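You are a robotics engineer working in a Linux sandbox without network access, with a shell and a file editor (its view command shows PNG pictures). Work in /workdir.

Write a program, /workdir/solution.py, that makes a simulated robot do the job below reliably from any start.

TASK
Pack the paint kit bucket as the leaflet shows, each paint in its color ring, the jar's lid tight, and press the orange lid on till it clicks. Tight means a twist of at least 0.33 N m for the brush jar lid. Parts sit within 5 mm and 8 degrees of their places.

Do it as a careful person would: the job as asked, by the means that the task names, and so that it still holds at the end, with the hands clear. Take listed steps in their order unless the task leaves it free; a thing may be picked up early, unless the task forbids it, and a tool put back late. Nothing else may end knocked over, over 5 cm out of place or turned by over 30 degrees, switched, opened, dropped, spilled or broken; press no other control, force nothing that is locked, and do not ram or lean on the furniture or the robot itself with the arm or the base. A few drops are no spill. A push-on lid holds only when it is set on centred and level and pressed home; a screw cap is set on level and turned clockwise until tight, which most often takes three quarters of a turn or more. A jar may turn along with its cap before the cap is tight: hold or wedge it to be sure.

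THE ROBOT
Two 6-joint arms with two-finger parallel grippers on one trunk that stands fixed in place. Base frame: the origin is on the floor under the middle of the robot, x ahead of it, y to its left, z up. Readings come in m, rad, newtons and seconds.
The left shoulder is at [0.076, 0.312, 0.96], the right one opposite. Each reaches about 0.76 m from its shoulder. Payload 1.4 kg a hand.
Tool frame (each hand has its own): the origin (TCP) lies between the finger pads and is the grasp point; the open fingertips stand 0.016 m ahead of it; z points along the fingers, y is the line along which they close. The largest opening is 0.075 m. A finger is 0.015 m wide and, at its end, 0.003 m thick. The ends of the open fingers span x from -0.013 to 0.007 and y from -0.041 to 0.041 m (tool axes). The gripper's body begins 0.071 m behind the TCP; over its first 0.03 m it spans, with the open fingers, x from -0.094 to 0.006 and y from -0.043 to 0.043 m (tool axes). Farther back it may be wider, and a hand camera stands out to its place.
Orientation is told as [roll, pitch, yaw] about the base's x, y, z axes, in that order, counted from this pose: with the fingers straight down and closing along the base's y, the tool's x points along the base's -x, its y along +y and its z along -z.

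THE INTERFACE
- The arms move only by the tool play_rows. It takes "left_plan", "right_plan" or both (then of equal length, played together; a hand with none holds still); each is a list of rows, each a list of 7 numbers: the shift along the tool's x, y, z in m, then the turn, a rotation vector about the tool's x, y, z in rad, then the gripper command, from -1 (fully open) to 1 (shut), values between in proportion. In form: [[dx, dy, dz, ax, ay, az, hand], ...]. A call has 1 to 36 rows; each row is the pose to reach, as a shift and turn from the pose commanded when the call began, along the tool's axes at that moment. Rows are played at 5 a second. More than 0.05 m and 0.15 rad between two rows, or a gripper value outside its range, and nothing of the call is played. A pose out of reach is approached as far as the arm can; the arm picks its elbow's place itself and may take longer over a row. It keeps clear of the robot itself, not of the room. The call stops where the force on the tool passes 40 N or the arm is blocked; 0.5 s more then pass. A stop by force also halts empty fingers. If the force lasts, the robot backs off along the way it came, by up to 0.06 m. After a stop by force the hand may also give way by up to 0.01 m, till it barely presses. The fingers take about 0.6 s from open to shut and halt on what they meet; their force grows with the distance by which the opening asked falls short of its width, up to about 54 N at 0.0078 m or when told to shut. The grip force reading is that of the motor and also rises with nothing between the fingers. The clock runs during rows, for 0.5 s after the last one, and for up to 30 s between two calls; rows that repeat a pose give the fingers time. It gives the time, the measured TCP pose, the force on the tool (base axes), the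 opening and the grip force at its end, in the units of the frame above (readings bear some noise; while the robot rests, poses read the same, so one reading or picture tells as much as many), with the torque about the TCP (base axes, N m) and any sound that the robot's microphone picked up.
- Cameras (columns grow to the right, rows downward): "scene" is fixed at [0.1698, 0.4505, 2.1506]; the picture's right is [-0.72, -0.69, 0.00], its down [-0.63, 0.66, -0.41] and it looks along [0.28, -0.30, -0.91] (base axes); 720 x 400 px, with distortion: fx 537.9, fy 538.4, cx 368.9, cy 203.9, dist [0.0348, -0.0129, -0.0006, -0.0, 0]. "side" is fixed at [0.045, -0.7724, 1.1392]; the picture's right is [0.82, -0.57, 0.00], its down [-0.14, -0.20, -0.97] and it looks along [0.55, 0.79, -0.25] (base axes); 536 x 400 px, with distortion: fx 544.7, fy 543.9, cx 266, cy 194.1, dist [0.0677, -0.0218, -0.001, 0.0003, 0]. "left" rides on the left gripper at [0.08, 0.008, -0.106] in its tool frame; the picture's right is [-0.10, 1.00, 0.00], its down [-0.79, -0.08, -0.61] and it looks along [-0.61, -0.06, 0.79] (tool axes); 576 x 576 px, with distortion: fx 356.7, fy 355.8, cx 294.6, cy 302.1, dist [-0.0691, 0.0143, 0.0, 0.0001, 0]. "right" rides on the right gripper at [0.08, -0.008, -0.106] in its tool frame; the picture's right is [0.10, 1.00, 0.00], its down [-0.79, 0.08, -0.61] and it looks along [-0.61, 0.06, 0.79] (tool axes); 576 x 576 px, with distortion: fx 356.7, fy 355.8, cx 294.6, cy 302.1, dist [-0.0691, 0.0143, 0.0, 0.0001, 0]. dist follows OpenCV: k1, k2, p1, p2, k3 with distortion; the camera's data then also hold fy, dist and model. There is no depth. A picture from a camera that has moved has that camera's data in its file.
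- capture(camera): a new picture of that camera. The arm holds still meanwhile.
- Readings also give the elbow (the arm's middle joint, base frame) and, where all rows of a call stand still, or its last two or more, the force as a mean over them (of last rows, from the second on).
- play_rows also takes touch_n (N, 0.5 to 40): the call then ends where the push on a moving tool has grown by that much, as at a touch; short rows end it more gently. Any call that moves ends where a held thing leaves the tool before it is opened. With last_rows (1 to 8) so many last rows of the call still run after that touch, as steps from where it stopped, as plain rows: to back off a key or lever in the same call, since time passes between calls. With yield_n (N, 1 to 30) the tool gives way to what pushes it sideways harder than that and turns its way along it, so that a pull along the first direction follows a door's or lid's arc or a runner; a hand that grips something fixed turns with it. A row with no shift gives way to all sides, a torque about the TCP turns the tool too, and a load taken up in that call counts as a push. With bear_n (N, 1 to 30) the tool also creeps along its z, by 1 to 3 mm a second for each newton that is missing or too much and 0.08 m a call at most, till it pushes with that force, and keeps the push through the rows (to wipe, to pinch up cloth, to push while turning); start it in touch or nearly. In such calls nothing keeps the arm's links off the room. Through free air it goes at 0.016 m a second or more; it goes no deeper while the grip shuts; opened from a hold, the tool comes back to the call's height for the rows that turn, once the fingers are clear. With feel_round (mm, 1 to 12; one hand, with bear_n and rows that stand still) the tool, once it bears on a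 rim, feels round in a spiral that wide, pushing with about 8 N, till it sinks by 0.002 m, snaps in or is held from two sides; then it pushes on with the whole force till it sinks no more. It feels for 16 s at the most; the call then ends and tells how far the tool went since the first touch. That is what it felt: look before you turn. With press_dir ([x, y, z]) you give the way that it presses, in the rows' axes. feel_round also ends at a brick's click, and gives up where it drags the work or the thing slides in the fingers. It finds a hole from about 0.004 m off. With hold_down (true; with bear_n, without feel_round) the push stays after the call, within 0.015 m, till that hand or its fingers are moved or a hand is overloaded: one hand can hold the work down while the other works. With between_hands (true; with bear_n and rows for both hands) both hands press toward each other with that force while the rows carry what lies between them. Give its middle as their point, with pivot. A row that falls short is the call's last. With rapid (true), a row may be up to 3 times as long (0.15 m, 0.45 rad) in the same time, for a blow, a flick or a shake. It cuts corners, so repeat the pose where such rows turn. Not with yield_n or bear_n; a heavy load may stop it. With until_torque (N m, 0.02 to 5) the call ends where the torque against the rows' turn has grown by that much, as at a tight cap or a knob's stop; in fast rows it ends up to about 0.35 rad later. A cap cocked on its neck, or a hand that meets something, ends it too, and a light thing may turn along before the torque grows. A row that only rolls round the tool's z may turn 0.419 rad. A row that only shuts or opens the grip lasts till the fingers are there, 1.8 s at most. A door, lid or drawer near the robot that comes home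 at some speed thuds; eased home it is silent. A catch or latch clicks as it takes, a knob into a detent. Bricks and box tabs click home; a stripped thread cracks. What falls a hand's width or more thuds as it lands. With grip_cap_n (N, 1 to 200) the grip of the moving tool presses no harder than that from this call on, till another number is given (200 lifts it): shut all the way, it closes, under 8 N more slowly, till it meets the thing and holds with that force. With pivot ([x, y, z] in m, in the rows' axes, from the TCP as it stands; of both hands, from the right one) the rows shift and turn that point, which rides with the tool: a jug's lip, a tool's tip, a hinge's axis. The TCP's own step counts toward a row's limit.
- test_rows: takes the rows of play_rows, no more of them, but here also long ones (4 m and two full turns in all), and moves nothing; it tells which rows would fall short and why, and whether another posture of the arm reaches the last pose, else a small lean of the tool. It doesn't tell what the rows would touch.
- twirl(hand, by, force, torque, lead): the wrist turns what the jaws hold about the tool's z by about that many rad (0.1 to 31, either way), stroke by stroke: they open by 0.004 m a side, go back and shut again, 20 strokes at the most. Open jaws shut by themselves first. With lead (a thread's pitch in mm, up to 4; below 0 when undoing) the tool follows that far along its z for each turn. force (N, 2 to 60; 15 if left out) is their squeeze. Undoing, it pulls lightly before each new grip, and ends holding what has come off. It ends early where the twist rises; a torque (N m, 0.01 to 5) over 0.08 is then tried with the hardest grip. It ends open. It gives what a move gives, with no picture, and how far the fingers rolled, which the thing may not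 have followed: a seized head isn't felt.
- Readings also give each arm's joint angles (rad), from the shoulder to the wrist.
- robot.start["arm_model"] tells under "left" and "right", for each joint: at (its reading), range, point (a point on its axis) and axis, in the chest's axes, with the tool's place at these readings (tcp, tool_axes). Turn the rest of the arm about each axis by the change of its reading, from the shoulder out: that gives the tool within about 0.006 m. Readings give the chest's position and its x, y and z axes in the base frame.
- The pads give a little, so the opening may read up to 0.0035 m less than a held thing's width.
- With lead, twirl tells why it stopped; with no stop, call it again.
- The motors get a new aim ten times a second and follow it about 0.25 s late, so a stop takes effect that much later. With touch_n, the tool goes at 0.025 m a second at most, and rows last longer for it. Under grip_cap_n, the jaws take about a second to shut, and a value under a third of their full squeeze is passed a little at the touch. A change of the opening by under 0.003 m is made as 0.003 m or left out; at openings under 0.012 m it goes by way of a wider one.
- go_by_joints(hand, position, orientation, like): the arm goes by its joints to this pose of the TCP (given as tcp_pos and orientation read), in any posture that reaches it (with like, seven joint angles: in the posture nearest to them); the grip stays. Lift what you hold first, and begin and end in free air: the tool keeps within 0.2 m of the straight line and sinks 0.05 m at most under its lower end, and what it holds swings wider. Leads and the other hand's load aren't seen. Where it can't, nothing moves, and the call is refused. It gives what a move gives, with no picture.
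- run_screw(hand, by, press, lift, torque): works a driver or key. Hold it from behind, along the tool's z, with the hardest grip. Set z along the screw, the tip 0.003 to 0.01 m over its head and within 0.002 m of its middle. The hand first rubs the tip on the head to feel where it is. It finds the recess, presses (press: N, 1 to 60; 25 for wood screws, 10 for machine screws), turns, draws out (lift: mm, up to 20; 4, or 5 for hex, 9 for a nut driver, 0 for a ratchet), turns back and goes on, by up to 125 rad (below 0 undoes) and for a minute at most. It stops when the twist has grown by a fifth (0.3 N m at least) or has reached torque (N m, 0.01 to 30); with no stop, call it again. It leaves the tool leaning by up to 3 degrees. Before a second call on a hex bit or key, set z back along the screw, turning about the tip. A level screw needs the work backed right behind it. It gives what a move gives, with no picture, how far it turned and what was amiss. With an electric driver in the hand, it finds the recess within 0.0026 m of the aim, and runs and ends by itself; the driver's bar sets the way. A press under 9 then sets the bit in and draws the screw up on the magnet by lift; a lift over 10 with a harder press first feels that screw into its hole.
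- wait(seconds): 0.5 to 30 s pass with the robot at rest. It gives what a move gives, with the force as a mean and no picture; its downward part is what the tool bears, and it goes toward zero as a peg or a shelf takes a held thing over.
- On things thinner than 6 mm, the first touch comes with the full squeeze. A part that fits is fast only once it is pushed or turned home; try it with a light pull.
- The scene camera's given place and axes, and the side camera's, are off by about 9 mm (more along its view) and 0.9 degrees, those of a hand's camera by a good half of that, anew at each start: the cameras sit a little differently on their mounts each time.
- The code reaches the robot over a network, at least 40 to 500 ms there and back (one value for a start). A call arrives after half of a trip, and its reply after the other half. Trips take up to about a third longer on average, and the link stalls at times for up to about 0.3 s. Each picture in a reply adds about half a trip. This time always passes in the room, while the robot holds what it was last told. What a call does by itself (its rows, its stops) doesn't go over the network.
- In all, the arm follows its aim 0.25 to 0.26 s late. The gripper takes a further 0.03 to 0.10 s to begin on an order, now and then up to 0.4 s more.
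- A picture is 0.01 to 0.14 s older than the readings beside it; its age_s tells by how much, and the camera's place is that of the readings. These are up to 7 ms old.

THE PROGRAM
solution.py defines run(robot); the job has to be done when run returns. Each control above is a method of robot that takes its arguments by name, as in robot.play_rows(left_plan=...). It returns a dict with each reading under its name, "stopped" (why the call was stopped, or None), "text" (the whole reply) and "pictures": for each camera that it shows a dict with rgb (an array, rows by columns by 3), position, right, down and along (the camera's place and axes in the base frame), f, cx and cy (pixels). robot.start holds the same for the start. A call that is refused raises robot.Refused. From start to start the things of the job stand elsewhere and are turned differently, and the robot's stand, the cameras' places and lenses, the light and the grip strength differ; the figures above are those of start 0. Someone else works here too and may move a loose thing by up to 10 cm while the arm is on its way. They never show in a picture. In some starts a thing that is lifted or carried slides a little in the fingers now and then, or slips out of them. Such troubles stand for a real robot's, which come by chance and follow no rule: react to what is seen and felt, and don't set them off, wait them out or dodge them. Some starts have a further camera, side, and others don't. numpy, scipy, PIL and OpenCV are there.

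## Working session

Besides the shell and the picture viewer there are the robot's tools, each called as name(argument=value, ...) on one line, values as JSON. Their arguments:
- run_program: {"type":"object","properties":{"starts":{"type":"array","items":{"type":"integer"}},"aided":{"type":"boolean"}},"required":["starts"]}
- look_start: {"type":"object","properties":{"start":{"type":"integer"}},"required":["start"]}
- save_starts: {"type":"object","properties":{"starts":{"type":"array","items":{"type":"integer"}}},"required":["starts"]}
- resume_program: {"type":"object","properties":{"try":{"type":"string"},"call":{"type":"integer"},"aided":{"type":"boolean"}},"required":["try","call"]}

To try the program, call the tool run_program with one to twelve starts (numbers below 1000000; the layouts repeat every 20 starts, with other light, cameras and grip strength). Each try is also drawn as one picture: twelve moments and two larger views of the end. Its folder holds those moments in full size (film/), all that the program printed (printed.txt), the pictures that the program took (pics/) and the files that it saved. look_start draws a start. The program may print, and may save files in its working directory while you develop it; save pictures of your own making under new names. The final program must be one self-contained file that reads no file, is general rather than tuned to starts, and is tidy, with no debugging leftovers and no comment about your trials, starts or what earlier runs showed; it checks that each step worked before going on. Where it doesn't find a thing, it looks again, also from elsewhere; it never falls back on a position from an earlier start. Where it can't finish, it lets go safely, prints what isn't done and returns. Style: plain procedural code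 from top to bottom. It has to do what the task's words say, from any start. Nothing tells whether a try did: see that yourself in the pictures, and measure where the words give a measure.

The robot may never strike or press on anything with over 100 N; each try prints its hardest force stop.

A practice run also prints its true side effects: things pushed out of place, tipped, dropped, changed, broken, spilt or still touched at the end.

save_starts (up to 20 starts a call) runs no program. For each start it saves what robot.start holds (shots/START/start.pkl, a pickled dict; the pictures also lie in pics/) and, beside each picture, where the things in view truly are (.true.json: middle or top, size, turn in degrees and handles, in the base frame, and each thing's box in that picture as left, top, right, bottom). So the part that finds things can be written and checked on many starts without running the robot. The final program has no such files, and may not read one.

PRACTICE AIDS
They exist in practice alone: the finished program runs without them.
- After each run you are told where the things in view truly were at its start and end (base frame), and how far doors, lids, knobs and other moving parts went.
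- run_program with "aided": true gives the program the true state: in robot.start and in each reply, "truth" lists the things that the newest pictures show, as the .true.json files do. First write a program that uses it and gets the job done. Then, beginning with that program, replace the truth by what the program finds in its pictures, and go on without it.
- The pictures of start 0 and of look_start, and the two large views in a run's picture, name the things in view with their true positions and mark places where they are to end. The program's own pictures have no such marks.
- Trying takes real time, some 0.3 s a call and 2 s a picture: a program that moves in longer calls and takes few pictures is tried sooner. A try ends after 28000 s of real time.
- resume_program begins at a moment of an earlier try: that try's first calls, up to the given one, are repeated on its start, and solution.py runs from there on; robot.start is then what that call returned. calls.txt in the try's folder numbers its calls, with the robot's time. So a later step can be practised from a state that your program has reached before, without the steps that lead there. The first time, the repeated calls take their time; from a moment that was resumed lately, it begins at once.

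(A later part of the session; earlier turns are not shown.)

```bash
cd /workdir; cat src/d_sight.py
```

```text
# ---------------------------------------------------------------- pictures

FINGER = np.array([(-42.5, 1.3, -31.1), (-16.5, -0.2, -0.9), (-4.2, -0.1, 13.4), (5.8, 0, 13.7),
                   (7.3, 2.2, 13.3), (8, 6.6, -15), (8.7, 20.8, -50.9)]) * MM
FINGER_ROOT = np.array([(-66, 2, -57), (8.7, 24, -58), (8.7, 26, -72), (8.7, 2, -72), (-66, 2, -72)]) * MM
BODY = np.array([[(x, y, z) for x in xs for y in (-half, half) for z in zs]
                 for xs, half, zs in (((-90, 10), 62, (-70, -100)), ((-90, 10), 45, (-100, -260)), ((0, 100), 28, (-90, -150)))]) * MM


def camera_frame(picture):
    return frame(picture["position"], turn(rotvec(np.c_[picture["right"], picture["down"], picture["along"]])))


def project(pic, C, P):
    """Pixels of points P for the picture's lens standing at C."""
    Q = ((P - C[:3, 3]) @ C[:3, :3]).astype(P.dtype)
    z = np.maximum(Q[..., 2], 1e-3)
    x, y = Q[..., 0] / z, Q[..., 1] / z
    k1, k2, p1, p2 = pic.dist[:4].tolist()
    r = np.minimum(x * x + y * y, 2.0)
    g = 1 + k1 * r + k2 * r * r
    return np.stack([x * g + 2 * p1 * x * y + p2 * (r + 2 * x * x),
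                     y * g + 2 * p2 * x * y + p1 * (r + 2 * y * y)], -1) * np.diag(pic.K)[:2] + pic.K[:2, 2]


def rays(pic, C, uv):
    xy = cv2.undistortPoints(uv.reshape(-1, 1, 2), pic.K, pic.dist)[:, 0]
    return unit(np.c_[xy, np.ones(len(xy))]) @ C[:3, :3].T


def sample(image, uv):
    flat = np.asarray(uv, np.float32).reshape(len(uv), -1, 2)
    return cv2.remap(image, flat, None, cv2.INTER_LINEAR, borderMode=cv2.BORDER_REPLICATE).reshape(uv.shape[:-1] + image.shape[2:])


def tone(rgb):
    """Log brightness and two log colour ratios: steps in them do not depend on exposure or colour cast."""
    g = np.log(np.asarray(rgb, np.float32) + 10)
    return np.stack([0.7 * g.mean(-1), g[..., 0] - g[..., 1], (g[..., 0] + g[..., 1]) / 2 - g[..., 2]], -1)


def on_fingers(P, opening):
    """Points given for one finger, with y from its pad outward, placed on both."""
    return [(P + Y * opening / 2) * [1, side, 1] for side in (1, -1)]


def prepare(w, camera, picture):
    """A picture made ready for matching, with the grippers masked out."""
    image = cv2.GaussianBlur(picture["rgb"].astype(np.float32), (0, 0), 0.6)
    pic = Record(camera=camera, image=image, tones={}, dist=np.array(picture.get("dist", np.zeros(5)), float),
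                 K=np.array([[picture["f"], 0, picture["cx"]], [0, picture.get("fy", picture["f"]), picture["cy"]], [0, 0, 1]]))
    clear = np.zeros(image.shape[:2], np.uint8)
    clear[1:-1, 1:-1] = 1
    if camera in HANDS and w.arms[camera].mount_support < 0.85 and w.arms[camera].opening > 0.07:
        find_mount(w.arms[camera], pic)
    pic.C = camera_node(w, camera, w.x)[0]
    for arm in w.arms.values():
        for part in (*on_fingers(np.r_[FINGER, FINGER_ROOT], arm.opening), *(BODY[:1] if camera == arm.name else BODY)):
            P = apply(arm.T, part)
            if ((P - pic.C[:3, 3]) @ pic.C[:3, 2]).min() > (-1 if camera == arm.name else 0.05):
                cv2.fillConvexPoly(clear, cv2.convexHull(project(pic, pic.C, P).round().astype(np.int32)), 0)
    pic.clear = cv2.erode(clear, np.ones((7, 7), np.uint8)).astype(np.float32)
    return pic


def find_mount(arm, pic):
    """Finds where a hand's camera truly sits from the outline of the open fingers."""
    corners = [between(a, b, 2 * n)[::2] for a, b, n in zip(FINGER, FINGER[1:], (10, 8, 4, 1, 8, 16))]
    tangent = np.concatenate([np.tile(b - a, (len(c), 1)) for a, b, c in zip(FINGER, FINGER[1:], corners)])
    P, D = np.concatenate(on_fingers(np.concatenate(corners), arm.opening)), np.r_[tangent, tangent * [-1, 1, -1]]
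    along = unit(project(pic, arm.given_mount, P + 1e-3 * D) - project(pic, arm.given_mount, P))
    n, grey = np.c_[along[:, 1], -along[:, 0]], pic.image.mean(-1)
    shifts = np.mgrid[-18:19:1.5, -12:13:1.5, -18:19:1.5].reshape(3, -1).T * MM
    uv = project(pic, arm.given_mount, P - shifts[:, None])
    rise = np.clip(np.log((sample(grey, uv + 3 * n) + 10) / (sample(grey, uv - 3 * n) + 10)), -0.2, 0.5)
    d = np.r_[shifts[rise.mean(1).argmax()], 0, 0, 0]
    prior = np.diag(1 / np.square([0.006] * 3 + [0.004] * 3))
    for width in (5, 3, 2, 2):
        uv, s = project(pic, nudged(arm.given_mount, d), P), np.arange(-width - 1, width + 1.1, 0.5)
        line = sample(grey, uv[:, None] + s[:, None] * n[:, None])
        slope = line[:, 2:] - line[:, :-2]
        offset = s[1:-1][slope.argmax(1)]
        weight = np.clip((slope.max(1) - 2) / 4, 0, 1) / (1 + (2 * offset / width) ** 2)
        J = np.stack([((project(pic, nudged(arm.given_mount, d + e), P) - uv) * n).sum(1) / 1e-5 for e in np.eye(6) * 1e-5], 1)
        d = d + np.linalg.solve((J.T * weight) @ J + prior, (J.T * weight) @ offset - prior @ d)
    if weight.mean() > arm.mount_support:
        arm.mount, arm.mount_support = nudged(arm.given_mount, d), weight.mean()


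def camera_node(w, camera, x):
    T, G = node_of(w, camera, x)
    return (T @ w.arms[camera].mount if camera in HANDS else T), G


def visible_edges(pic, C, things, among, count=None):
    """Edge points of things that should show among the others, each with the step in tone expected across it."""
    eye, found = C[:3, 3], []
    for thing in things:
        pitch = np.clip(norm(thing.T[:3, 3] - eye) / pic.K[0, 0] * 3, 3 * MM, 5 * MM) * (1 + 5 * thing.high[1])
        local, tangent = edges_of(thing, eye, pitch)
        P = apply(thing.T, local)
        uv = project(pic, C, P)
        k = np.flatnonzero(((P - eye) @ C[:3, 2] > 0.03) & (sample(pic.clear, uv) > 0.99))
        along = unit(project(pic, C, P[k] + 1e-4 * tangent[k] @ thing.T[:3, :3].T) - uv[k])
        found.append((np.full(len(k), [t.name for t in among].index(thing.name)), local[k], P[k], uv[k], along[:, ::-1] * [-1, 1]))
    who, local, P, uv, n = (np.concatenate(column) for column in zip(*found))
    k, step, owner = np.zeros(0, int), np.zeros((0, 3)), np.zeros((2, 0))
    if len(who):
        hits = cast(among, eye, rays(pic, C, np.r_[uv + 0.8 * n, uv - 0.8 * n]))
        depth, colour, owner = (a.reshape(2, len(who), *a.shape[1:]) for a in hits)
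        step, beyond = tone(colour[0]) - tone(colour[1]), depth - norm(P - eye)
        k = np.flatnonzero((beyond.min(0) > -0.012) & (np.abs(beyond).min(0) < 0.012) & (owner == who).any(0) & (norm(step) > 0.06))
    if count and len(k) > count:
        k = k[np.linspace(0, len(k) - 1, count).astype(int)]
    names = np.array([t.name for t in among])
    return Record(who=names[who[k]], local=local[k], P=P[k], n=n[k], step=step[k], backed=owner.min(0)[k] >= 0)


def likeness(pic, C, P, edges, width):
    """For each set of places P (sets, points, 3) of the edge points, how well the picture agrees, up to 1."""
    if width not in pic.tones:
        pic.tones[width] = tone(cv2.GaussianBlur(pic.image, (0, 0), 0.4 * width))
    uv, n, step = project(pic, C, P.astype(np.float32)), edges.n, edges.step.astype(np.float32)
    seen = sample(pic.tones[width], uv + width * n) - sample(pic.tones[width], uv - width * n)
    like = 2 * np.einsum("spc,pc->sp", seen, step) / (np.einsum("spc,spc->sp", seen, seen) + (step ** 2).sum(-1) + 0.02)
    return (like * sample(pic.clear, uv)).mean(1)


def best_twist(w, pic, C, edges, spread):
    """The small motion of some edge points, drawn from a covariance of twists, that suits the picture best."""
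    values, vectors = np.linalg.eigh(spread)
    root, P = vectors * np.sqrt(np.maximum(values, 0)), edges.P
    stray = max(norm(project(pic, C, P + t[:3] + np.cross(t[3:], P)) - project(pic, C, P)).mean() for t in root.T)
    best, scale = np.zeros(6), 1.2
    while stray * scale > 1.5:
        draws = np.r_[[best], best + scale * w.random.normal(size=(1500 if stray * scale > 6 else 300, 6))]
        twists = draws @ root.T
        moved = apply(frame(twists[:, :3], np.eye(3) + np.cross(np.eye(3), twists[:, None, 3:])), P)
        width = 8 if stray * scale > 20 else 4 if stray * scale > 6 else 2
        best = draws[(likeness(pic, C, moved, edges, width) - 0.002 * (draws ** 2).sum(1)).argmax()]
        scale *= 0.4
    return root @ best


def find_edges(pic, uv, n, step, width):
    """For each point the offset along n of the edge most like the expected one, and how sure that is.

    Shade can make the brighter side the darker one, so such an edge counts too, though less.
    """
    s = np.arange(-width - 2, width + 2.1)
    line = uv[:, None] + s[:, None] * n[:, None]
    rgb = sum(sample(pic.image, line + k * n[:, None, ::-1] * [-1, 1]) for k in (-1.5, 0, 1.5)) / 3
    tones = tone(rgb)
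    seen, raw = tones[:, 2:] - tones[:, :-2], norm(rgb[:, 2:] - rgb[:, :-2])
    size = norm(seen)
    like, shaded = (np.clip(((unit(seen) * unit(step * sign)[:, None]).sum(-1) - 0.3) / 0.6, 0, 1) for sign in (1, [-1, 1, 1]))
    peak = np.pad((raw[:, 1:-1] >= raw[:, :-2]) & (raw[:, 1:-1] > raw[:, 2:]), ((0, 0), (1, 1)))
    wanted = np.clip(0.3 * norm(step), 0.04, 0.25)[:, None]
    score = peak * np.maximum(like, 0.7 * shaded) * size ** 2 / (size ** 2 + wanted ** 2) * (sample(pic.clear, line[:, 1:-1]) > 0.99)
    i = np.clip((score * np.exp(-0.5 * (s[1:-1] / (0.8 * width)) ** 2)).argmax(1), 1, raw.shape[1] - 2)
    k = np.arange(len(uv))
    a, b, c = raw[k, i - 1], raw[k, i], raw[k, i + 1]
    return s[1:-1][i] + np.clip(0.5 * (a - c) / np.minimum(a - 2 * b + c, -1e-6), -0.5, 0.5), score[k, i]


def rough_fit(w, pic):
    """A first guess of the unknowns: the camera is lined up with the scene, then each unsure thing by itself."""
    x, things = w.x.copy(), known(w)
    C, view = camera_node(w, pic.camera, x)
    standing = [t for t in things if t.parent not in HANDS]
    edges = visible_edges(pic, C, standing, things, 250)
    if len(edges.who) > 20:
        G = np.mean([w.things[name].G for name in edges.who], 0) - view
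        spread = G @ w.P @ G.T
        x += w.P @ G.T @ np.linalg.solve(spread + 1e-10 * np.eye(6), best_twist(w, pic, C, edges, spread))
    for thing in things:
        own = w.P[np.ix_(thing.slot, thing.slot)]
        if np.trace(own[:3, :3]) > (1.5 * MM) ** 2:
            refresh(w, x)
            C, G = camera_node(w, pic.camera, x)[0], thing.G[:, thing.slot]
            edges = visible_edges(pic, C, [thing], things, 80)
            if len(edges.who) > 12:
                x[thing.slot] += np.linalg.solve(G, best_twist(w, pic, C, edges, G @ own @ G.T))
    return x


def fit(w, pic):
    """Updates the filter from a picture. Returns the share of each thing's edges that was found, and their number."""
    x, things, widths = rough_fit(w, pic), known(w), (6, 4, 3, 2, 2) if pic.camera in HANDS else (3, 2, 2)
    for i, width in enumerate(widths):
        refresh(w, x)
        C, view = camera_node(w, pic.camera, x)
        if i % 2 == 0:
            edges = visible_edges(pic, C, things, things)
        H, pull, support = np.zeros_like(w.P), np.zeros(len(x)), {}
        for name in np.unique(edges.who):
            k, thing = edges.who == name, w.things[name]
            P, n = apply(thing.T, edges.local[k]), edges.n[k]
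            uv = project(pic, C, P)
            offset, sure = find_edges(pic, uv, n, edges.step[k], width)
            weight = sure / (1 + (offset / (0.4 * width)) ** 2)
            found = (sure > 0.3) & (np.abs(offset) < 0.6 * width)
            count = np.where(found | edges.backed[k], 1, 0.2).sum()
            support[name] = found.sum() / count, round(count)
            weight *= np.clip((support[name][0] - 0.25) / 0.2, 0, 1) / (1 + weight.sum() / 60)
            g = np.stack([((project(pic, C, P + e) - uv) * n).sum(1) / 1e-5 for e in np.eye(3) * 1e-5], 1)
            J, G = np.c_[g, np.cross(P, g)] / 0.8, thing.G - view
            H += G.T @ ((J.T * weight) @ J) @ G
            pull += G.T @ ((J.T * weight) @ offset) / 0.8
        after = np.linalg.solve(np.eye(len(x)) + w.P @ H, w.P)
        x = w.x + after @ (pull + H @ (x - w.x))
    w.x, w.P, pic.C = x, (after + after.T) / 2, camera_node(w, pic.camera, x)[0]
    refresh(w, x)
    return support


def take_picture(w, camera):
    return prepare(w, camera, w.robot.capture(camera=camera)["pictures"][camera])


def leeway(thing):
    """How a thing is apt to shift, per unit of shift: in the fingers, in its seat or on the mat."""
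    if thing.parent in HANDS:
        return np.array([1, 0.1, 1, 3, 20, 3])
    return np.array([1, 1, 1, 12, 12, 12]) * (0.4 if thing.name in PAINTS else 1) if thing.parent else ON_MAT


def matched(support, names):
    """The share of these things' edges that was found."""
    shares, counts = np.array([support[name] for name in names if name in support] + [(0, 1)]).T
    return np.average(shares, weights=counts)


def look(w, camera):
    """Takes a picture and learns from it. What fits badly is given more freedom in a second go."""
    if camera in HANDS:
        loosen(w, w.arms[camera].slots[2], 0.25 * SHAKE)
    for thing in known(w):
        loosen(w, thing.slot, leeway(thing) * (0.7 if thing.parent in HANDS else 0.1) * MM)
    pic, before = take_picture(w, camera), (w.x.copy(), w.P.copy())
    pic.support = fit(w, pic)
    poor = [name for name, (share, count) in pic.support.items() if share < 0.4 and count > 15 and name != "mat"]
    if poor:
        first = w.x, w.P, pic.C
        w.x, w.P = before
        for name in poor:
            loosen(w, w.things[name].slot, leeway(w.things[name]) * 5 * MM)
        if camera in HANDS and matched(pic.support, w.things) < 0.45:
            loosen(w, w.arms[camera].slots[2], 3 * SHAKE)
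        refresh(w, w.x)
        second = fit(w, pic)
        if any(matched(second, [name]) > 0.5 for name in poor) and matched(second, w.things) > matched(pic.support, w.things):
            pic.support = second
        else:
            w.x, w.P, pic.C = first
            refresh(w, w.x)
    return pic


# ---------------------------------------------------------------- searching for things

TURNS = {"mat": 2, "lid": 2, "tray": 2, "bucket": 2, "caddy": 1, "brush 1": 1, "brush 2": 1}


def symmetry(name):
    """In how many turns about its upright axis a thing looks the same; 24 stands for round."""
    return TURNS.get(name, 24)


def grey_of(w, pic, C):
    """The tone that the grey mat has in this picture."""
    mat = w.things["mat"]
    P = np.mgrid[-0.18:0.18:0.01, -0.43:0.43:0.01, 0:1].reshape(3, -1).T
    P = apply(mat.T, P) if mat.known else P + [0.58, 0, 0]
    uv = project(pic, C, P[room(known(w, ["mat"]), P) > 0.01])
    uv = uv[sample(pic.clear, uv) > 0.99]
    return np.median(tone(sample(pic.image, uv) if len(uv) > 50 else pic.image.reshape(-1, 3)), 0)


def patches(pic, C, thing, others=()):
    """Points on and closely round a thing, with the tones that they should have with the thing and without it."""
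    uv = project(pic, C, apply(thing.T, thing.skin))
    low, high = np.clip([uv.min(0), uv.max(0)], 0, pic.clear.shape[::-1])
    rim = 0.1 * (high - low).min() + 1
    pitch = np.sqrt(np.prod(high - low + 2 * rim) / (400 if others else 110))
    uv = np.stack(np.meshgrid(*[np.arange(a - rim, b + rim, pitch) for a, b in zip(low, high)]), -1).reshape(-1, 2)
    D = rays(pic, C, uv)
    depth, colour, _ = cast([thing], C[:3, 3], D)
    behind, backdrop, _ = cast(others, C[:3, 3], D)
    own = depth < behind
    glossy = [np.hypot(colour, gloss * (colour.max(1, keepdims=True) > 70)) for gloss in (0, 60, 100)]
    return Record(P=C[:3, 3] + D * np.where(own, depth, -C[2, 3] / np.minimum(D[:, 2], -0.05))[:, None], own=own,
                  present=tone(np.where(own[:, None], glossy, backdrop)) - tone(GREY), absent=tone([backdrop]) - tone(GREY))


def presence(pic, C, P, patch, grey):
    """For each set of places P (sets, points, 3) of the patches, how much better the colours fit with the thing: -1 to 1."""
    uv = project(pic, C, P.astype(np.float32))
    seen, clear = tone(sample(pic.image, uv)) - grey, sample(pic.clear, uv)
    weight = np.where(patch.own, 1, 0.3)
    without, within = ((((seen - model[:, None]) ** 2 @ [0.5, 1, 1]).min(0) * clear + 0.01) @ weight
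                       for model in (patch.absent, patch.present))
    return (without - within) / (without + within)


def vacant(w, name, P, need=0.01):
    """Whether no other thing stands on the points P of the mat."""
    return room(known(w, ["mat", *family(w, name)]), P * [1, 1, 0] + 6 * MM * Z) > need


def search(w, pic, name, centre, radius, rest=np.eye(4)):
    """The pose on the mat, within a radius (x, y) of a centre, in which a thing suits the picture best, and how well."""
    probe, C = Record(**vars(w.things[name])), pic.C
    size = norm(np.ptp(apply(rest, probe.skin), axis=0)[:2]) / 2
    pixel = norm(np.r_[centre, 0] - C[:3, 3]) / pic.K[0, 0]
    pitch = 4 * MM if size < 0.06 else 6 * MM if size < 0.2 else 10 * MM
    width = max(1.5, round(0.8 * pitch / pixel))
    period = 2 * np.pi / (symmetry(name) if rest[2, 2] > 0.9 else 1)
    yaws = np.arange(0, period, 2 * pitch / size) if period > 1 else [0.0]
    tiles = np.ceil(2 * np.array(radius) / (min(60 * pixel, 0.2) * (1 if size < 0.045 else 3)))
    anchors = [c + (np.arange(m) + 0.5 - m / 2) * 2 * r / m for c, r, m in zip(centre, radius, tiles)]
    shifts = np.stack(np.meshgrid(*[np.arange(-r, r, pitch) for r in radius / tiles], [0]), -1).reshape(-1, 3)
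    others, grey, found = known(w, family(w, name)), grey_of(w, pic, C), []
    for anchor in np.stack(np.meshgrid(*anchors, [0]), -1).reshape(-1, 3):
        free = shifts[vacant(w, name, anchor + shifts)]
        for yaw in yaws if len(free) else ():
            probe.T = frame(anchor) @ spin(Z, yaw) @ rest
            edges = visible_edges(pic, C, [probe], [probe], 40 if size < 0.06 else 70)
            if len(edges.who) > 12:
                like = likeness(pic, C, edges.P + free[:, None], edges, width)
                k, patch = np.argsort(-like)[:40], patches(pic, C, probe)
                like = like[k] + presence(pic, C, patch.P + free[k, None], patch, grey) * (name != "mat")
                rival = np.where(norm(free[k] - free[k[like.argmax()]]) > 0.02, like, -9).argmax()
                found += [(like[i], frame(free[k[i]]) @ probe.T) for i in {like.argmax(), rival}]
    best = -9, None
    for _, probe.T in sorted(found, key=lambda f: -f[0])[:10]:
        edges = visible_edges(pic, C, [probe], [probe, *others], 120)
        if len(edges.who) > 12:
            G = follow((np.eye(4), np.zeros((6, 6))), probe.T, np.arange(6), np.zeros(6))[1] * [1, 1, 0, 0, 0, 1 / size] * pitch
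            twist = best_twist(w, pic, C, edges, G @ G.T)
            probe.T = nudged(probe.T, np.r_[twist[:3] + np.cross(twist[3:], probe.T[:3, 3]), twist[3:]])
            in_view = sample(pic.clear, project(pic, C, apply(probe.T, probe.skin))).mean()
            best = max(best, (min(1, in_view / 0.7) * agreement(pic, C, probe, others, grey), probe.T), key=lambda f: f[0])
    return best


def agreement(pic, C, thing, others, grey):
    """How well a thing's edges and colours show in a picture: near 0 if it isn't there, over 1 if it plainly is."""
    edges, patch = visible_edges(pic, C, [thing], [thing, *others], 150), patches(pic, C, thing, others)
    if len(edges.who) < 12:
        return 0.0
    offset, sure = find_edges(pic, project(pic, C, edges.P), edges.n, edges.step, 2)
    share = (sure / (1 + (offset / 1.5) ** 4)).mean()
    return 2 * share if thing.name in ("mat", "bucket") else share + presence(pic, C, patch.P[None], patch, grey)[0]
```

```bash
cd /workdir; cat src/e_move.py src/f_plan.py
```

```text
# ---------------------------------------------------------------- moving the arms

SHOULDER = np.eye(6)[1]
RUN_UPS = np.array(np.meshgrid([1, -1], [0], *[[1, -1]] * 4)).reshape(6, -1).T


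def heed(w, reply):
    """Takes in the readings of a reply."""
    w.reply = reply
    w.clicks += any(line.startswith("heard") and ("snap" in line or "click" in line) for line in reply["text"].splitlines())
    for hand, arm in w.arms.items():
        q = solve(arm, tool_reading(reply, hand), np.array(reply[hand + "_joint angles"])[JOINTS])[0][0]
        keep, shake = np.exp(-norm(q - arm.q) / 0.6), arm.slots[2]
        w.x[shake] *= keep
        w.P[shake, :] *= keep
        w.P[:, shake] *= keep
        loosen(w, shake, SHAKE * np.sqrt(1 - keep ** 2))
        arm.way = np.clip(arm.way + (q - arm.q) / 0.003, -1, 1)
        arm.q, arm.opening = q, reply[hand + "_opening"]
    refresh(w, w.x)


def rows_for(arm, aims):
    steps = inv(chain(arm, arm.aim)[0]) @ chain(arm, np.array(aims))[0]
    return np.c_[steps[:, :3, 3], rotvec(steps), np.full(len(steps), arm.grip)].tolist()


def play(w, arm, aims, **options):
    """Plays joint aims as rows. Returns whether all of them were played."""
    reply = w.robot.play_rows(**{arm.name + "_plan": rows_for(arm, aims)}, **options)
    heed(w, reply)
    whole = not reply["stopped"] and "out of reach" not in reply["text"]
    arm.aim, arm.strain = (aims[-1], arm.strain) if whole else (arm.q + arm.side * PLAY, np.zeros(6))
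    if "now the measured one" in reply["text"]:
        arm.aim, arm.side, arm.strain = arm.q, np.zeros(6), np.zeros(6)
    return whole


def strain_for(arm, q, push):
    """How far the aim has to lie beyond the soft joints for the tool to push down with this force."""
    T, points, axes = chain(arm, q)
    return np.cross(axes, T[:3, 3] - points) @ (-push * Z) / STIFFNESS


def travel(w, arm, path, pace=1.0, rest=2, push=0.0):
    """Goes through a list of joint readings. The aim runs ahead of each moving joint by the play that friction gives it."""
    corners, q, moved = [arm.aim], arm.q, 0
    arm.side = np.where(SHOULDER, np.clip((arm.aim - arm.q - arm.strain) / PLAY, -1, 1), arm.side)
    for target in path:
        step = np.where(np.abs(target - q) > 7e-4, target - q, 0)
        side, strain = np.sign(step), strain_for(arm, target, push)
        corners.append(corners[-1] + (side - arm.side) * PLAY)
        corners.append(corners[-1] + step + strain - arm.strain)
        q, arm.side, arm.strain, moved = q + step, side, strain, moved + np.abs(step)
    line = np.concatenate([[corners[0]], *[between(a, b, 8) for a, b in zip(corners, corners[1:])]])
    T = chain(arm, line)[0]
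    strides = gap(T[:-1], T[1:])
    effort = np.maximum(norm(strides[:, :3]) / 0.04, norm(strides[:, 3:]) / 0.12)
    slack = np.arange(len(effort)) // 8 % 2 == 0
    clock = np.r_[0, np.cumsum(effort / np.where(slack, 1, pace) + 1e-9)]
    ticks = np.r_[between(0, clock[-1] - min(0.35, 0.3 * clock[-1]), int(np.ceil(clock[-1]))), [clock[-1]] * rest, clock[-1]]
    aims = np.clip(np.stack([np.interp(ticks, clock, column) for column in line.T], 1), *(arm.limits + [-0.08, -0.02]).T)
    whole = all(play(w, arm, aims[k:k + 36]) for k in range(0, len(aims), 36))
    if whole:
        arm.way = np.where((moved > 0.02) & (arm.side != 0), arm.side, arm.way)
        refresh(w, w.x)
    return whole


def ease(w, arm):
    """Lets the aim sink back to where the arm is, so that it neither bears nor presses."""
    arm.side, arm.strain = np.zeros((2, 6))
    play(w, arm, between(arm.aim, arm.q, 1 + int(np.abs(arm.aim - arm.q).sum() / 0.06)))


def set_fingers(w, arm, opening):
    arm.grip = float(np.clip(1 - opening / 0.0375, -1, 1))
    play(w, arm, [arm.aim] * 3)


def miss_of(arm, T, point):
    """The shift of a point of the tool, and the turn, that are missing to the pose T."""
    return np.r_[apply(T, point) - apply(arm.T, point), rotvec(T @ inv(arm.T))]


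def off_line(miss, slant):
    """How bad a miss is for a tool that is going to come down along a slant."""
    return norm((miss - miss[2] * np.multiply(slant, [1, 1, 0, 1, 1, 1])) * [1, 1, 0.22, 0.035, 0.035, 0.035])


def home_in(w, arm, T, point=np.zeros(3), within=MM, slant=0):
    """Brings the tool to a nearby pose by the readings, caring most for one of its points. Returns the miss there.

    The joints stick on short moves, so the tool comes down on the pose with a run-up in each joint but the stiffest.
    """
    for _ in range(3):
        miss = miss_of(arm, T, point)
        if off_line(miss, slant) < within:
            break
        tool, points, axes = chain(arm, arm.q)
        J = np.c_[np.cross(axes, apply(tool, point) - points), 0.08 * axes] * np.abs(RUN_UPS[:1].T)
        steer = np.linalg.solve(J @ J.T + 0.008 ** 2 * np.eye(6), J * [1, 1, 1, 0.08, 0.08, 0.08])
        target, sinking = arm.q + steer @ miss, -0.012 * steer[:, 2]
        if norm(miss * [1, 1, 0.7, 0.3, 0.3, 0.3]) > 0.009:
            target, margin = (a[0] for a in reach(w, arm, T, arm.q))
            if margin < 0.02:
                break
        runs = np.where(np.abs(sinking) > 0.015, sinking, 0.015 * RUN_UPS)
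        run = runs[(norm((runs - sinking) @ J[:, :3]) + 0.5 * MM * (np.sign(runs) != arm.side).sum(1)).argmin()]
        target = target - np.abs(RUN_UPS[0]) * (np.sign(run) - arm.way) * w.x[arm.joint_slot[12:]]
        travel(w, arm, [target - run, target], 0.15)
    return miss_of(arm, T, point)


# ---------------------------------------------------------------- keeping clear

def gripper(arm, opening):
    """Points on the hand in its tool frame, each with the room that it needs."""
    ribs = np.array([[(6.5, 0, 15), (7.5, 0, -15), (8, 1, -31), (8, 2, -55), (8, 3, -70)],
                     [(6.5, 2.5, 15), (8, 7, -15), (8, 13, -31), (8.5, 22, -55), (8.5, 24, -70)],
                     [(-6, 0, 15), (-29, 0, -15), (-45, 1, -31), (-94, 3, -54), (-94, 3, -70)],
                     [(-6, 2.5, 15), (-29, 5, -15), (-45, 10, -31), (-94, 20, -54), (-94, 20, -70)]]) * MM
    faces = np.concatenate(between(ribs[:2], ribs[2:], 4)[:3])
    finger = np.concatenate([between(a, b, int(norm(b - a) / pitch) + 1) for lines, pitch in ((ribs, 4 * MM), (faces, 12 * MM))
                             for line in lines for a, b in zip(line, line[1:])] + [ribs[:, 0]])
    corners = np.array([(6, 45, -71), (-94, 45, -71), (-94, -45, -71), (6, -45, -71), (6, 45, -71)]) * MM
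    body = np.concatenate([between(a, b, 14) for a, b in zip(corners, corners[1:])] + [between(corners[0], corners[2], 6)])
    balls = np.r_[between((-44 * MM, 0, -0.08), (-44 * MM, 0, -0.26), 6), between((0, 0, -0.14), arm.given_mount[:3, 3], 5)]
    P = np.concatenate([*on_fingers(finger, opening), body, balls])
    needs = np.r_[np.where(P[:-11, 2] > 8 * MM, -4, 0), [38] * 6, [8] * 4, 18] * MM
    return P, needs


def clearance(arm, T, opening, things, load=None, far=0.012):
    """The least room that the hand, with the points of a load, has among things at each of the poses T, up to far."""
    P, needs = gripper(arm, opening)
    if load is not None:
        P, needs = np.r_[P, load], np.r_[needs, np.zeros(len(load))]
    P = apply(T, P)
    standing, bulky = [t for t in things if t.name != "mat"], needs > 0
    space = np.empty(P.shape[:-1])
    space[..., bulky], space[..., ~bulky] = room(standing, P[..., bulky, :], 0.065), room(standing, P[..., ~bulky, :], far)
    return ((np.minimum(space, P[..., 2]) if len(standing) < len(things) else space) - needs).min(-1, initial=far)


def tip_point(w, arm):
    """The point of the tool that matters most: the foot of what it holds, else the grasp point."""
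    return apply(inv(arm.T), w.things[arm.holds].T[:3, 3]) if arm.holds else np.zeros(3)


def column(w, arm, T, lifts, near):
    """Joint readings for the pose T raised by each lift, leaning forward no more than the arm needs; None where it can't."""
    pivot = apply(T, tip_point(w, arm))
    across = np.cross(unit(np.r_[pivot[:2] - arm.points[0, :2], 0]), Z)
    leans = frame(pivot) @ spin(across, np.arange(0, 42, 3) * DEG) @ frame(-pivot) @ T
    q, margin = reach(w, arm, np.stack([raised(leans, dz) for dz in lifts]), near)
    good = margin.reshape(len(lifts), -1) > 0.05
    return [row[fine.argmax()] if fine.any() else None for row, fine in zip(q.reshape(len(lifts), -1, 6), good)]


def go_over(w, arm, T):
    """Takes the tool up, across and down to the pose T, as low as is safe. Returns whether it got there."""
    goal, arm.watches = column(w, arm, T, [0], None)[0], False
    if goal is None:
        return False
    things = known(w, family(w, arm.name))
    load = apply(inv(arm.T) @ w.things[arm.holds].T, w.things[arm.holds].skin[::3]) if arm.holds else None
    heights = np.arange(min(arm.T[2, 3], T[2, 3]), 0.34, 0.02)
    up = column(w, arm, arm.T, np.maximum(heights - arm.T[2, 3], 0), arm.q)
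    down = column(w, arm, T, np.maximum(heights - T[2, 3], 0), goal)
    ways = [k for k in range(len(heights)) if up[k] is not None and down[k] is not None]
    if not ways:
        return False
    opening = arm.opening if arm.holds else max(arm.opening, 0.0375 * (1 - arm.grip))
    rooms = [clearance(arm, true_tool(w, arm, between(up[k], down[k], 24)), opening, things, load, 0.025).min() for k in ways]
    top = ways[np.argmax(np.array(rooms) - 1e-5 * np.arange(len(ways)))]
    pace = 0.7 if arm.holds else 1.0
    rising = [up[k] for k in ways if k <= top and heights[k] > arm.T[2, 3] + 5 * MM]
    sinking = [down[k] for k in ways[::-1] if k < top and heights[k] > T[2, 3] + 5 * MM] + [goal]
    if rising and not travel(w, arm, rising, pace, rest=0):
        return False
    if heights[top] < T[2, 3] + 5 * MM:
        there = travel(w, arm, [goal], pace)
    else:
        there = travel(w, arm, [down[top]], pace, rest=0) and travel(w, arm, sinking, 0.6 * pace)
    if there and np.abs(arm.aim - arm.q - arm.side * PLAY).max() > 0.035:
        arm.aim = arm.q + arm.side * PLAY
    return there


def pointing(position, bearing, lean):
    """The tool's pose at a position, its fingers leaning from straight down toward a bearing."""
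    return frame(position) @ spin(Z, bearing) @ spin(-Y, lean) @ DOWN


def park(w, arm):
    """Takes an arm out of the way, to its own side."""
    side = np.sign(arm.points[0, 1])
    T = pointing(np.r_[arm.points[0, :2] + [0.21, 0.19 * side], 0.25], 0.5 * side, 0)
    if norm(arm.T[:3, 3] - T[:3, 3]) > 0.07:
        go_over(w, arm, T)


def other_arm(w, arm):
    return next(other for other in w.arms.values() if other is not arm)


def make_way(w, arm):
    park(w, other_arm(w, arm))
# ---------------------------------------------------------------- choosing grasps and spots

PAD = np.array([-2, 0, 5]) * MM
LEANS = np.array([-45, -30, -20, -10, 0, 8, 15, 22, 30, 37, 45, 52, 60]) * DEG
AWKWARD = 0.5 * np.abs(LEANS - 5 * DEG) + 2 * np.maximum(np.abs(LEANS) - 30 * DEG, 0)
GRIPS = dict(  # the point between the pads, the bearing and sideways slant of the fingers, and the width there
    paint=[((0, 0, 74), 0, 0, 26)], varnish=[((0, 0, 74), 0, 0, 32)], jar=[((0, 0, 70), 0, 0, 38.8)],
    cap=[((0, 0, 13), 0, 0, 45)], closed=[((0, 0, 76), 0, 0, 45)], dauber=[((0, 0, 28), 0, 0, 14)],
    brush=[((x, -8, z), yaw, slant, 16) for yaw in (90, -90)
           for x, z, slant in ((0, 12, 0), (2, 13.6, 20), (-2, 13.6, -20), (3.5, 14.6, 28), (-3.5, 14.6, -28))],
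    caddy=[((0, y, 74), yaw, 0, 10.2) for y in (0, -15, 15) for yaw in (90, -90)],
    tray=[((0, 0, 26.5), yaw, 0, 9.2) for yaw in (90, -90)] + [((2, 0, 28), 0, 0, 56)],
    lid=[((0, y, 30), yaw, 0, 14) for y in (0, -15, 15) for yaw in (90, -90)],
    bucket=[((x, y, 122), 0, 0, 2.8) for x in (0, -20, 20) for y in (-108.4, 108.4)]
    + [((-78, 0, 122), yaw, 0, 2.8) for yaw in (90, -90)])


def grasps_of(w, name):
    """Each way to hold a thing: the tool's pose in the thing's frame, the width there, and what speaks against it."""
    grasps, widths, against = [], [], []
    kind = "paint" if name in PAINTS else "closed" if name == w.things["cap"].parent else name.split()[0]
    for point, yaw, slant, width in GRIPS[kind]:
        grasps.append(frame(np.multiply(point, MM)) @ spin(Y, slant * DEG) @ pointing(np.zeros(3), yaw * DEG, LEANS) @ frame(-PAD))
        widths.append(np.full(len(LEANS), width * MM))
        against.append((name != "bucket") * abs(point[1]) / 100 + abs(slant) / 40 + AWKWARD)
    return np.concatenate(grasps), np.concatenate(widths), np.concatenate(against)


def alike(name, T):
    """The poses that come to the same as T for a thing: all turns of it if it is round."""
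    return T @ spin(Z, np.arange(0, 1 if name in TURNS else 360, 15) * DEG)


def posed(w, name, T):
    """A copy of a thing at another pose."""
    return Record(**{**vars(w.things[name]), "T": T})


def merits(w, arm, T, opening, things, lift, target=()):
    """How good tool poses T are, there and on the way up by lift: -1 if out of reach, the room lacking if too tight."""
    shape, T = T.shape[:-2], T.reshape(-1, 4, 4)
    opening, merit = np.broadcast_to(opening, shape).ravel(), np.full(len(T), -1.0)
    k = np.flatnonzero((T[:, 2, 2] < -0.3) & (norm(apply(T, [(-0.044, 0, -0.24)])[:, 0, :2] - arm.points[0, :2]) < 0.56))
    margin = np.zeros(len(T))
    for dz in (0, lift):
        if len(k):
            found = reach(w, arm, raised(T[k], dz))[1]
            margin[k] = np.minimum(margin[k], found) if dz else found
            k = k[margin[k] > 0.07]
    standing = [t for t in things if t.name != "mat"]
    for width in np.unique(opening[k]):
        m = k[opening[k] == width]
        space = np.min([clearance(arm, raised(T[m], dz), width, standing) for dz in (0, 0.015, 0.04)], 0)
        least = np.minimum(space, clearance(arm, T[m], width, [w.things["mat"], *target]))
        merit[m] = np.where(least > 0, 1.5 * np.sqrt(np.clip(space / 0.012, 0, 1)) + 0.8 * np.minimum(margin[m] / 0.2, 1), least)
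    return merit.reshape(shape)


def sighted(arm, merit, T, spot, things):
    """The merits of tool poses T, lessened where other things hide a spot from the hand's camera."""
    eyes = apply(T[merit > 0], [arm.given_mount[:3, 3]])
    lines = eyes + (spot - eyes) * np.linspace(0, 0.88, 24)[:, None]
    merit[merit > 0] *= np.where(room(things, lines, 0.005).min(1) > 3 * MM, 1, 0.4)
    return merit


def steady(w, arm, merit, T):
    """The merits of tool poses T, lessened where the elbow is nearly straight, which makes the tool wander."""
    if (merit > 0).any():
        merit[merit > 0] *= np.interp(reach(w, arm, T[merit > 0])[0][:, 2], [0.55, 1.0], [0.25, 1])
    return merit


def wide(width):
    return np.minimum(width + 0.018, 0.075)


def holds_on(w, name, T, things):
    """For each hand the grasps that it can take on a thing at T, with their merits and the tool's poses."""
    grasps, widths, against = grasps_of(w, name)
    tools, holds = alike(name, T)[None] @ grasps[:, None], []
    for arm in w.arms.values():
        merit = merits(w, arm, tools, wide(widths)[:, None], things, 0.03, [posed(w, name, T)])
        merit = sighted(arm, merit, tools, apply(T, w.things[name].high * [0, 0, 0.7]), things)
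        best, k = (merit - 1e-3 * norm(rotvec(tools @ DOWN))).argmax(1), np.flatnonzero(merit.max(1) > 0)
        if len(k):
            holds.append(Record(arm=arm, merit=merit.max(1)[k], tools=tools[k, best[k]], grasps=grasps[k], widths=widths[k],
                                against=against[k]))
    return holds


def holds_now(w, name, things):
    """The same for a thing where it is; if it is in a hand, just that grasp."""
    thing = w.things[name]
    if thing.parent not in HANDS:
        return holds_on(w, name, thing.T, things)
    arm = w.arms[thing.parent]
    return [Record(arm=arm, merit=np.array([2.0]), tools=arm.T[None], grasps=(inv(thing.T) @ arm.T)[None],
                   widths=np.array([arm.width]), against=np.zeros(1))]


def leaving(w, arm, name, seat, things, grasps, widths):
    """For each grasp its best merit at a seat, and the thing's pose, turn and drop for that."""
    turns, drops = alike(name, np.eye(4)), np.linspace(0, seat.drop, 3 if seat.drop else 1)
    poses = np.concatenate([raised(seat_pose(w, seat) @ turns, dz) for dz in drops])
    merit = np.concatenate([merits(w, arm, part[None] @ grasps[:, None], widths[:, None] + 0.007, things, seat.entry - dz + 0.008)
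                            for part, dz in zip(np.split(poses, len(drops)), drops)], 1)
    poised = raised(seat_pose(w, seat), seat.entry + 5 * MM)
    tools = (poised @ np.tile(turns, (len(drops), 1, 1)))[None] @ grasps[:, None]
    merit = sighted(arm, steady(w, arm, merit, tools) if seat.entry else merit, tools, poised[:3, 3], things)
    merit = np.where(merit > 0, merit * (1 - 6 * np.repeat(drops, len(turns))), merit)
    best = (merit - 1e-4 * norm(rotvec(poses[None] @ grasps[:, None] @ DOWN))).argmax(1)
    return merit.max(1), turns[best % len(turns)], drops[best // len(turns)]


def seat_on(parent, local, entry=0.0, drop=0.0, hands=HANDS, hidden=False):
    """A place for a thing.

    entry is how far above it the thing begins to go in, and drop how far it may be let fall.
    A hidden seat can't be seen by the hand that brings the thing.
    """
    return Record(parent=parent, local=local, entry=entry, drop=drop, hands=hands, hidden=hidden)


def seat_pose(w, seat):
    return node_of(w, seat.parent, w.x)[0] @ seat.local


def plan_carry(w, name, holds, seat, things):
    """The best of these holds to take a thing to a seat, or None."""
    best = None
    for hold in (hold for hold in holds if hold.arm.name in seat.hands):
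        there = leaving(w, hold.arm, name, seat, things, hold.grasps, hold.widths)[0]
        total = np.where(there > 0, 2 + np.minimum(there, hold.merit) + 0.3 * (there + hold.merit) - hold.against, 0)
        i = total.argmax()
        if total[i] > (best.merit if best else 0):
            best = Record(arm=hold.arm, tool=hold.tools[i], width=hold.widths[i], opening=wide(hold.widths[i]), merit=total[i])
    return best
```

```bash
cd /workdir; cat src/g_find.py
```

```text
# ---------------------------------------------------------------- finding things

LARGE = ["lid", "caddy", "tray", "bucket"]
PLAIN = 0.6


def rests_of(thing):
    """How a thing may rest on the mat: upright, or on its side too if it is a bottle that was lost."""
    side = frame(thing.high[0] * Z) @ spin(X, np.pi / 2) @ frame(-thing.high[2] / 2 * Z)
    return [np.eye(4), side] if thing.known and thing.name in HOLES else [np.eye(4)]


def locate(w, names, pics, centre=None, radius=None):
    """Searches pictures for things, on the whole mat or round a centre. The plainest finds are taken first."""
    if centre is None:
        mat = w.things["mat"]
        centre, radius = mat.T[:2, 3], np.abs(mat.T[:2, :2]) @ mat.high[:2]

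    def best(name):
        return max((search(w, pic, name, centre, radius, rest) for pic in pics for rest in rests_of(w.things[name])),
                   key=lambda find: find[0])

    finds, taken = {name: best(name) for name in names}, []
    for _ in range(3 * len(names)):
        name = max(finds, key=lambda n: finds[n][0], default=None)
        if name is None or finds[name][0] < PLAIN:
            break
        T = finds.pop(name)[1]
        if vacant(w, name, T[:3, 3], 0.005):
            turns = T @ spin(Z, np.arange(symmetry(name)) * 2 * np.pi / symmetry(name))
            put(w, name, None, turns[norm(rotvec(turns @ inv(w.things[name].T))).argmin()], 5 * ON_MAT)
            taken.append(name)
        else:
            finds[name] = best(name)
    return taken


def view_from(w, arm, spot):
    """Takes a picture from high up, with a spot of the table near its middle."""
    toward = spot[:2] - arm.points[0, :2]
    out = np.clip(norm(toward) - 0.08, 0.25, 0.42)
    stand, lean = arm.points[0, :2] + unit(toward) * out, np.clip(1.8 * (norm(toward) - out), 12 * DEG, 35 * DEG)
    make_way(w, arm)
    go_over(w, arm, pointing(np.r_[stand, 0.235], np.arctan2(*toward[::-1]), lean))
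    if arm.opening < 0.07:
        set_fingers(w, arm, 0.075)
    return look(w, arm.name)


def watch_pose(w, arm, seat):
    """A pose for the other hand from which its camera sees the held thing go into its seat, or None."""
    watcher, thing = other_arm(w, arm), w.things[arm.holds]
    poised = raised(seat_pose(w, seat), seat.entry + 5 * MM)
    foot = apply(poised, thing.skin[thing.skin[:, 2] < 5 * MM])
    foot, things = foot[::1 + len(foot) // 12], known(w, ["mat", thing.name])
    P, needs = gripper(arm, arm.opening)
    busy = poised @ inv(thing.T) @ arm.T
    hand = KDTree(np.concatenate([apply(raised(busy, dz), P) for dz in (0, 0.05, 0.1)]))
    bearings = -np.sign(watcher.points[0, 1]) * np.arange(45, 121, 15) * DEG
    best, best_merit = None, 0
    for distance in (0.26, 0.3, 0.34, 0.38):
        T = np.concatenate([pointing(poised[:3, 3], b, np.arange(2, 43, 8) * DEG) for b in bearings])
        T = T @ frame(distance * np.array([0.3, 0, -0.95]) - watcher.mount[:3, 3])
        for pose in T[(reach(w, watcher, T)[1] > 0.12) & (clearance(watcher, T, 0.075, things, far=0.03) > 0.025)]:
            lines = foot + (apply(pose, watcher.mount[:3, 3]) - foot) * np.linspace(0.03, 0.8, 45)[:, None, None]
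            free = np.minimum(room(things, lines), KDTree(apply(busy, P)).query(lines)[0] - 4 * MM).min(0) > 2 * MM
            merit = free.mean() / distance
            if merit > best_merit and hand.query(apply(pose, P))[0].min() > 0.07:
                best, best_merit = pose, merit
    return best


def views(w, arms):
    """Pictures of each arm's half of the mat."""
    mat = w.things["mat"].T[:3, 3]
    for arm in arms:
        for y in (0.33, 0.07):
            yield view_from(w, arm, mat + [-0.05, y * np.sign(arm.points[0, 1]), 0])


def find_mat(w, pic):
    """Finds the mat in the picture from above, trying other heights of the table if need be."""
    found = []
    for rise in (0, -0.04, 0.04, -0.08, 0.08):
        trial = Record(**{**vars(pic), "C": raised(pic.C, -rise)})
        found.append((*search(w, trial, "mat", (0.58, 0), (0.15, 0.15)), rise))
        if found[-1][0] > 0.2:
            break
    _, T, rise = max(found, key=lambda find: find[0])
    if T is None:
        raise RuntimeError("the mat was not found")
    w.level += rise
    put(w, "mat", None, T, 20 * ON_MAT * [1, 1, 0, 0, 0, 0.2])
    pic.C = raised(pic.C, -rise)


def unknown(w):
    return [name for name, thing in w.things.items() if not thing.known]


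def survey(w):
    """Finds the large things from above, and then all the rest from the hands."""
    for hand, arm in w.arms.items():
        prepare(w, hand, w.robot.start["pictures"][hand])
        park(w, arm)
    above = take_picture(w, "scene")
    find_mat(w, above)
    locate(w, LARGE, [above])
    for thing in known(w):
        loosen(w, thing.slot, 0.02 * ON_MAT * [1, 1, 0, 0, 0, 0.1])
    fit(w, above)
    pics = list(views(w, w.arms.values()))
    locate(w, [name for name in unknown(w) if name in LARGE], pics)
    locate(w, unknown(w), pics)
    for name in unknown(w):
        hunt(w, name)


def shows(pic, names, share=0.4):
    """Whether a good share of these things' edges were where they should be in a picture."""
    return matched(pic.support, names) > share and sum(pic.support.get(name, (0, 0))[1] for name in names) >= 10


def missing(w, pic, thing):
    """Whether a picture shows plainly that a thing is not where it should be."""
    if pic.support.get(thing.name, (0, 0))[1] <= 25 or shows(pic, [thing.name], 0.25):
        return False
    return agreement(pic, pic.C, thing, known(w, [thing.name]), grey_of(w, pic, pic.C)) < 0.25


def observe(w, arm):
    """Looks with a hand's camera, and notes what is no longer where it stood."""
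    pic = look(w, arm.name)
    for thing in known(w, ["mat"]):
        if shows(pic, [thing.name], 0.55):
            thing.doubted = False
        elif thing.parent is None and missing(w, pic, thing):
            thing.doubted = True
    return pic


def found_anew(w, pic, name):
    """Searches round the place of a thing that fits a picture badly. A large one may half fit by its long edges alone."""
    thing = w.things[name]
    if shows(pic, family(w, name), 0.3 if thing.parent else 0.7 if name in LARGE else 0.5):
        return False
    return bool(locate(w, [name], [pic], thing.T[:2, 3], np.array([0.12, 0.12])))


def still_there(w, arm, name):
    """Looks at a thing from close above, and tells whether it stands about where it was."""
    thing = w.things[name]
    before, pic = thing.T[:3, 3], observe(w, arm)
    if name in LARGE and found_anew(w, pic, name):
        pic = observe(w, arm)
    thing.doubted = not shows(pic, family(w, name))
    return not thing.doubted and norm(thing.T[:3, 3] - before) < 0.015


def hunt(w, name):
    """Looks for a lost thing from one place after another."""
    thing = w.things[name]
    arms = sorted((a for a in w.arms.values() if not a.holds), key=lambda a: norm(a.points[0] - thing.T[:3, 3]))
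    if thing.known:
        pic = view_from(w, arms[0], thing.T[:3, 3])
        if found_anew(w, pic, name) or shows(pic, family(w, name), 0.3 if thing.parent else 0.5):
            thing.doubted = False
            look(w, arms[0].name)
            return
    for pic in views(w, arms):
        if locate(w, [name], [pic]):
            return
    for arm in arms:
        park(w, arm)
    if not locate(w, [name], [look(w, "scene")]):
        raise RuntimeError(f"the {name} was not found")


def upright(T):
    """The pose on the mat under T."""
    return frame(T[:3, 3] * [1, 1, 0]) @ spin(Z, yaw_of(T))


def still_held(arm):
    return arm.opening > max(arm.shut - 0.003, MM)


def check_grips(w):
    """Notes a thing that has left the fingers. It is to be looked for under the hand."""
    for arm in w.arms.values():
        if arm.holds and not still_held(arm):
            thing, seat, arm.holds = w.things[arm.holds], SEATS.get(arm.holds), None
            if seat and norm((seat_pose(w, seat) - thing.T)[:2, 3]) < 0.012:
                put(w, thing.name, seat.parent, seat_pose(w, seat), IN_SEAT)
            else:
                put(w, thing.name, None, upright(thing.T), 5 * ON_MAT)
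            thing.doubted = True


def settle_doubts(w):
    check_grips(w)
    for thing in known(w):
        if thing.doubted:
            hunt(w, thing.name)
```

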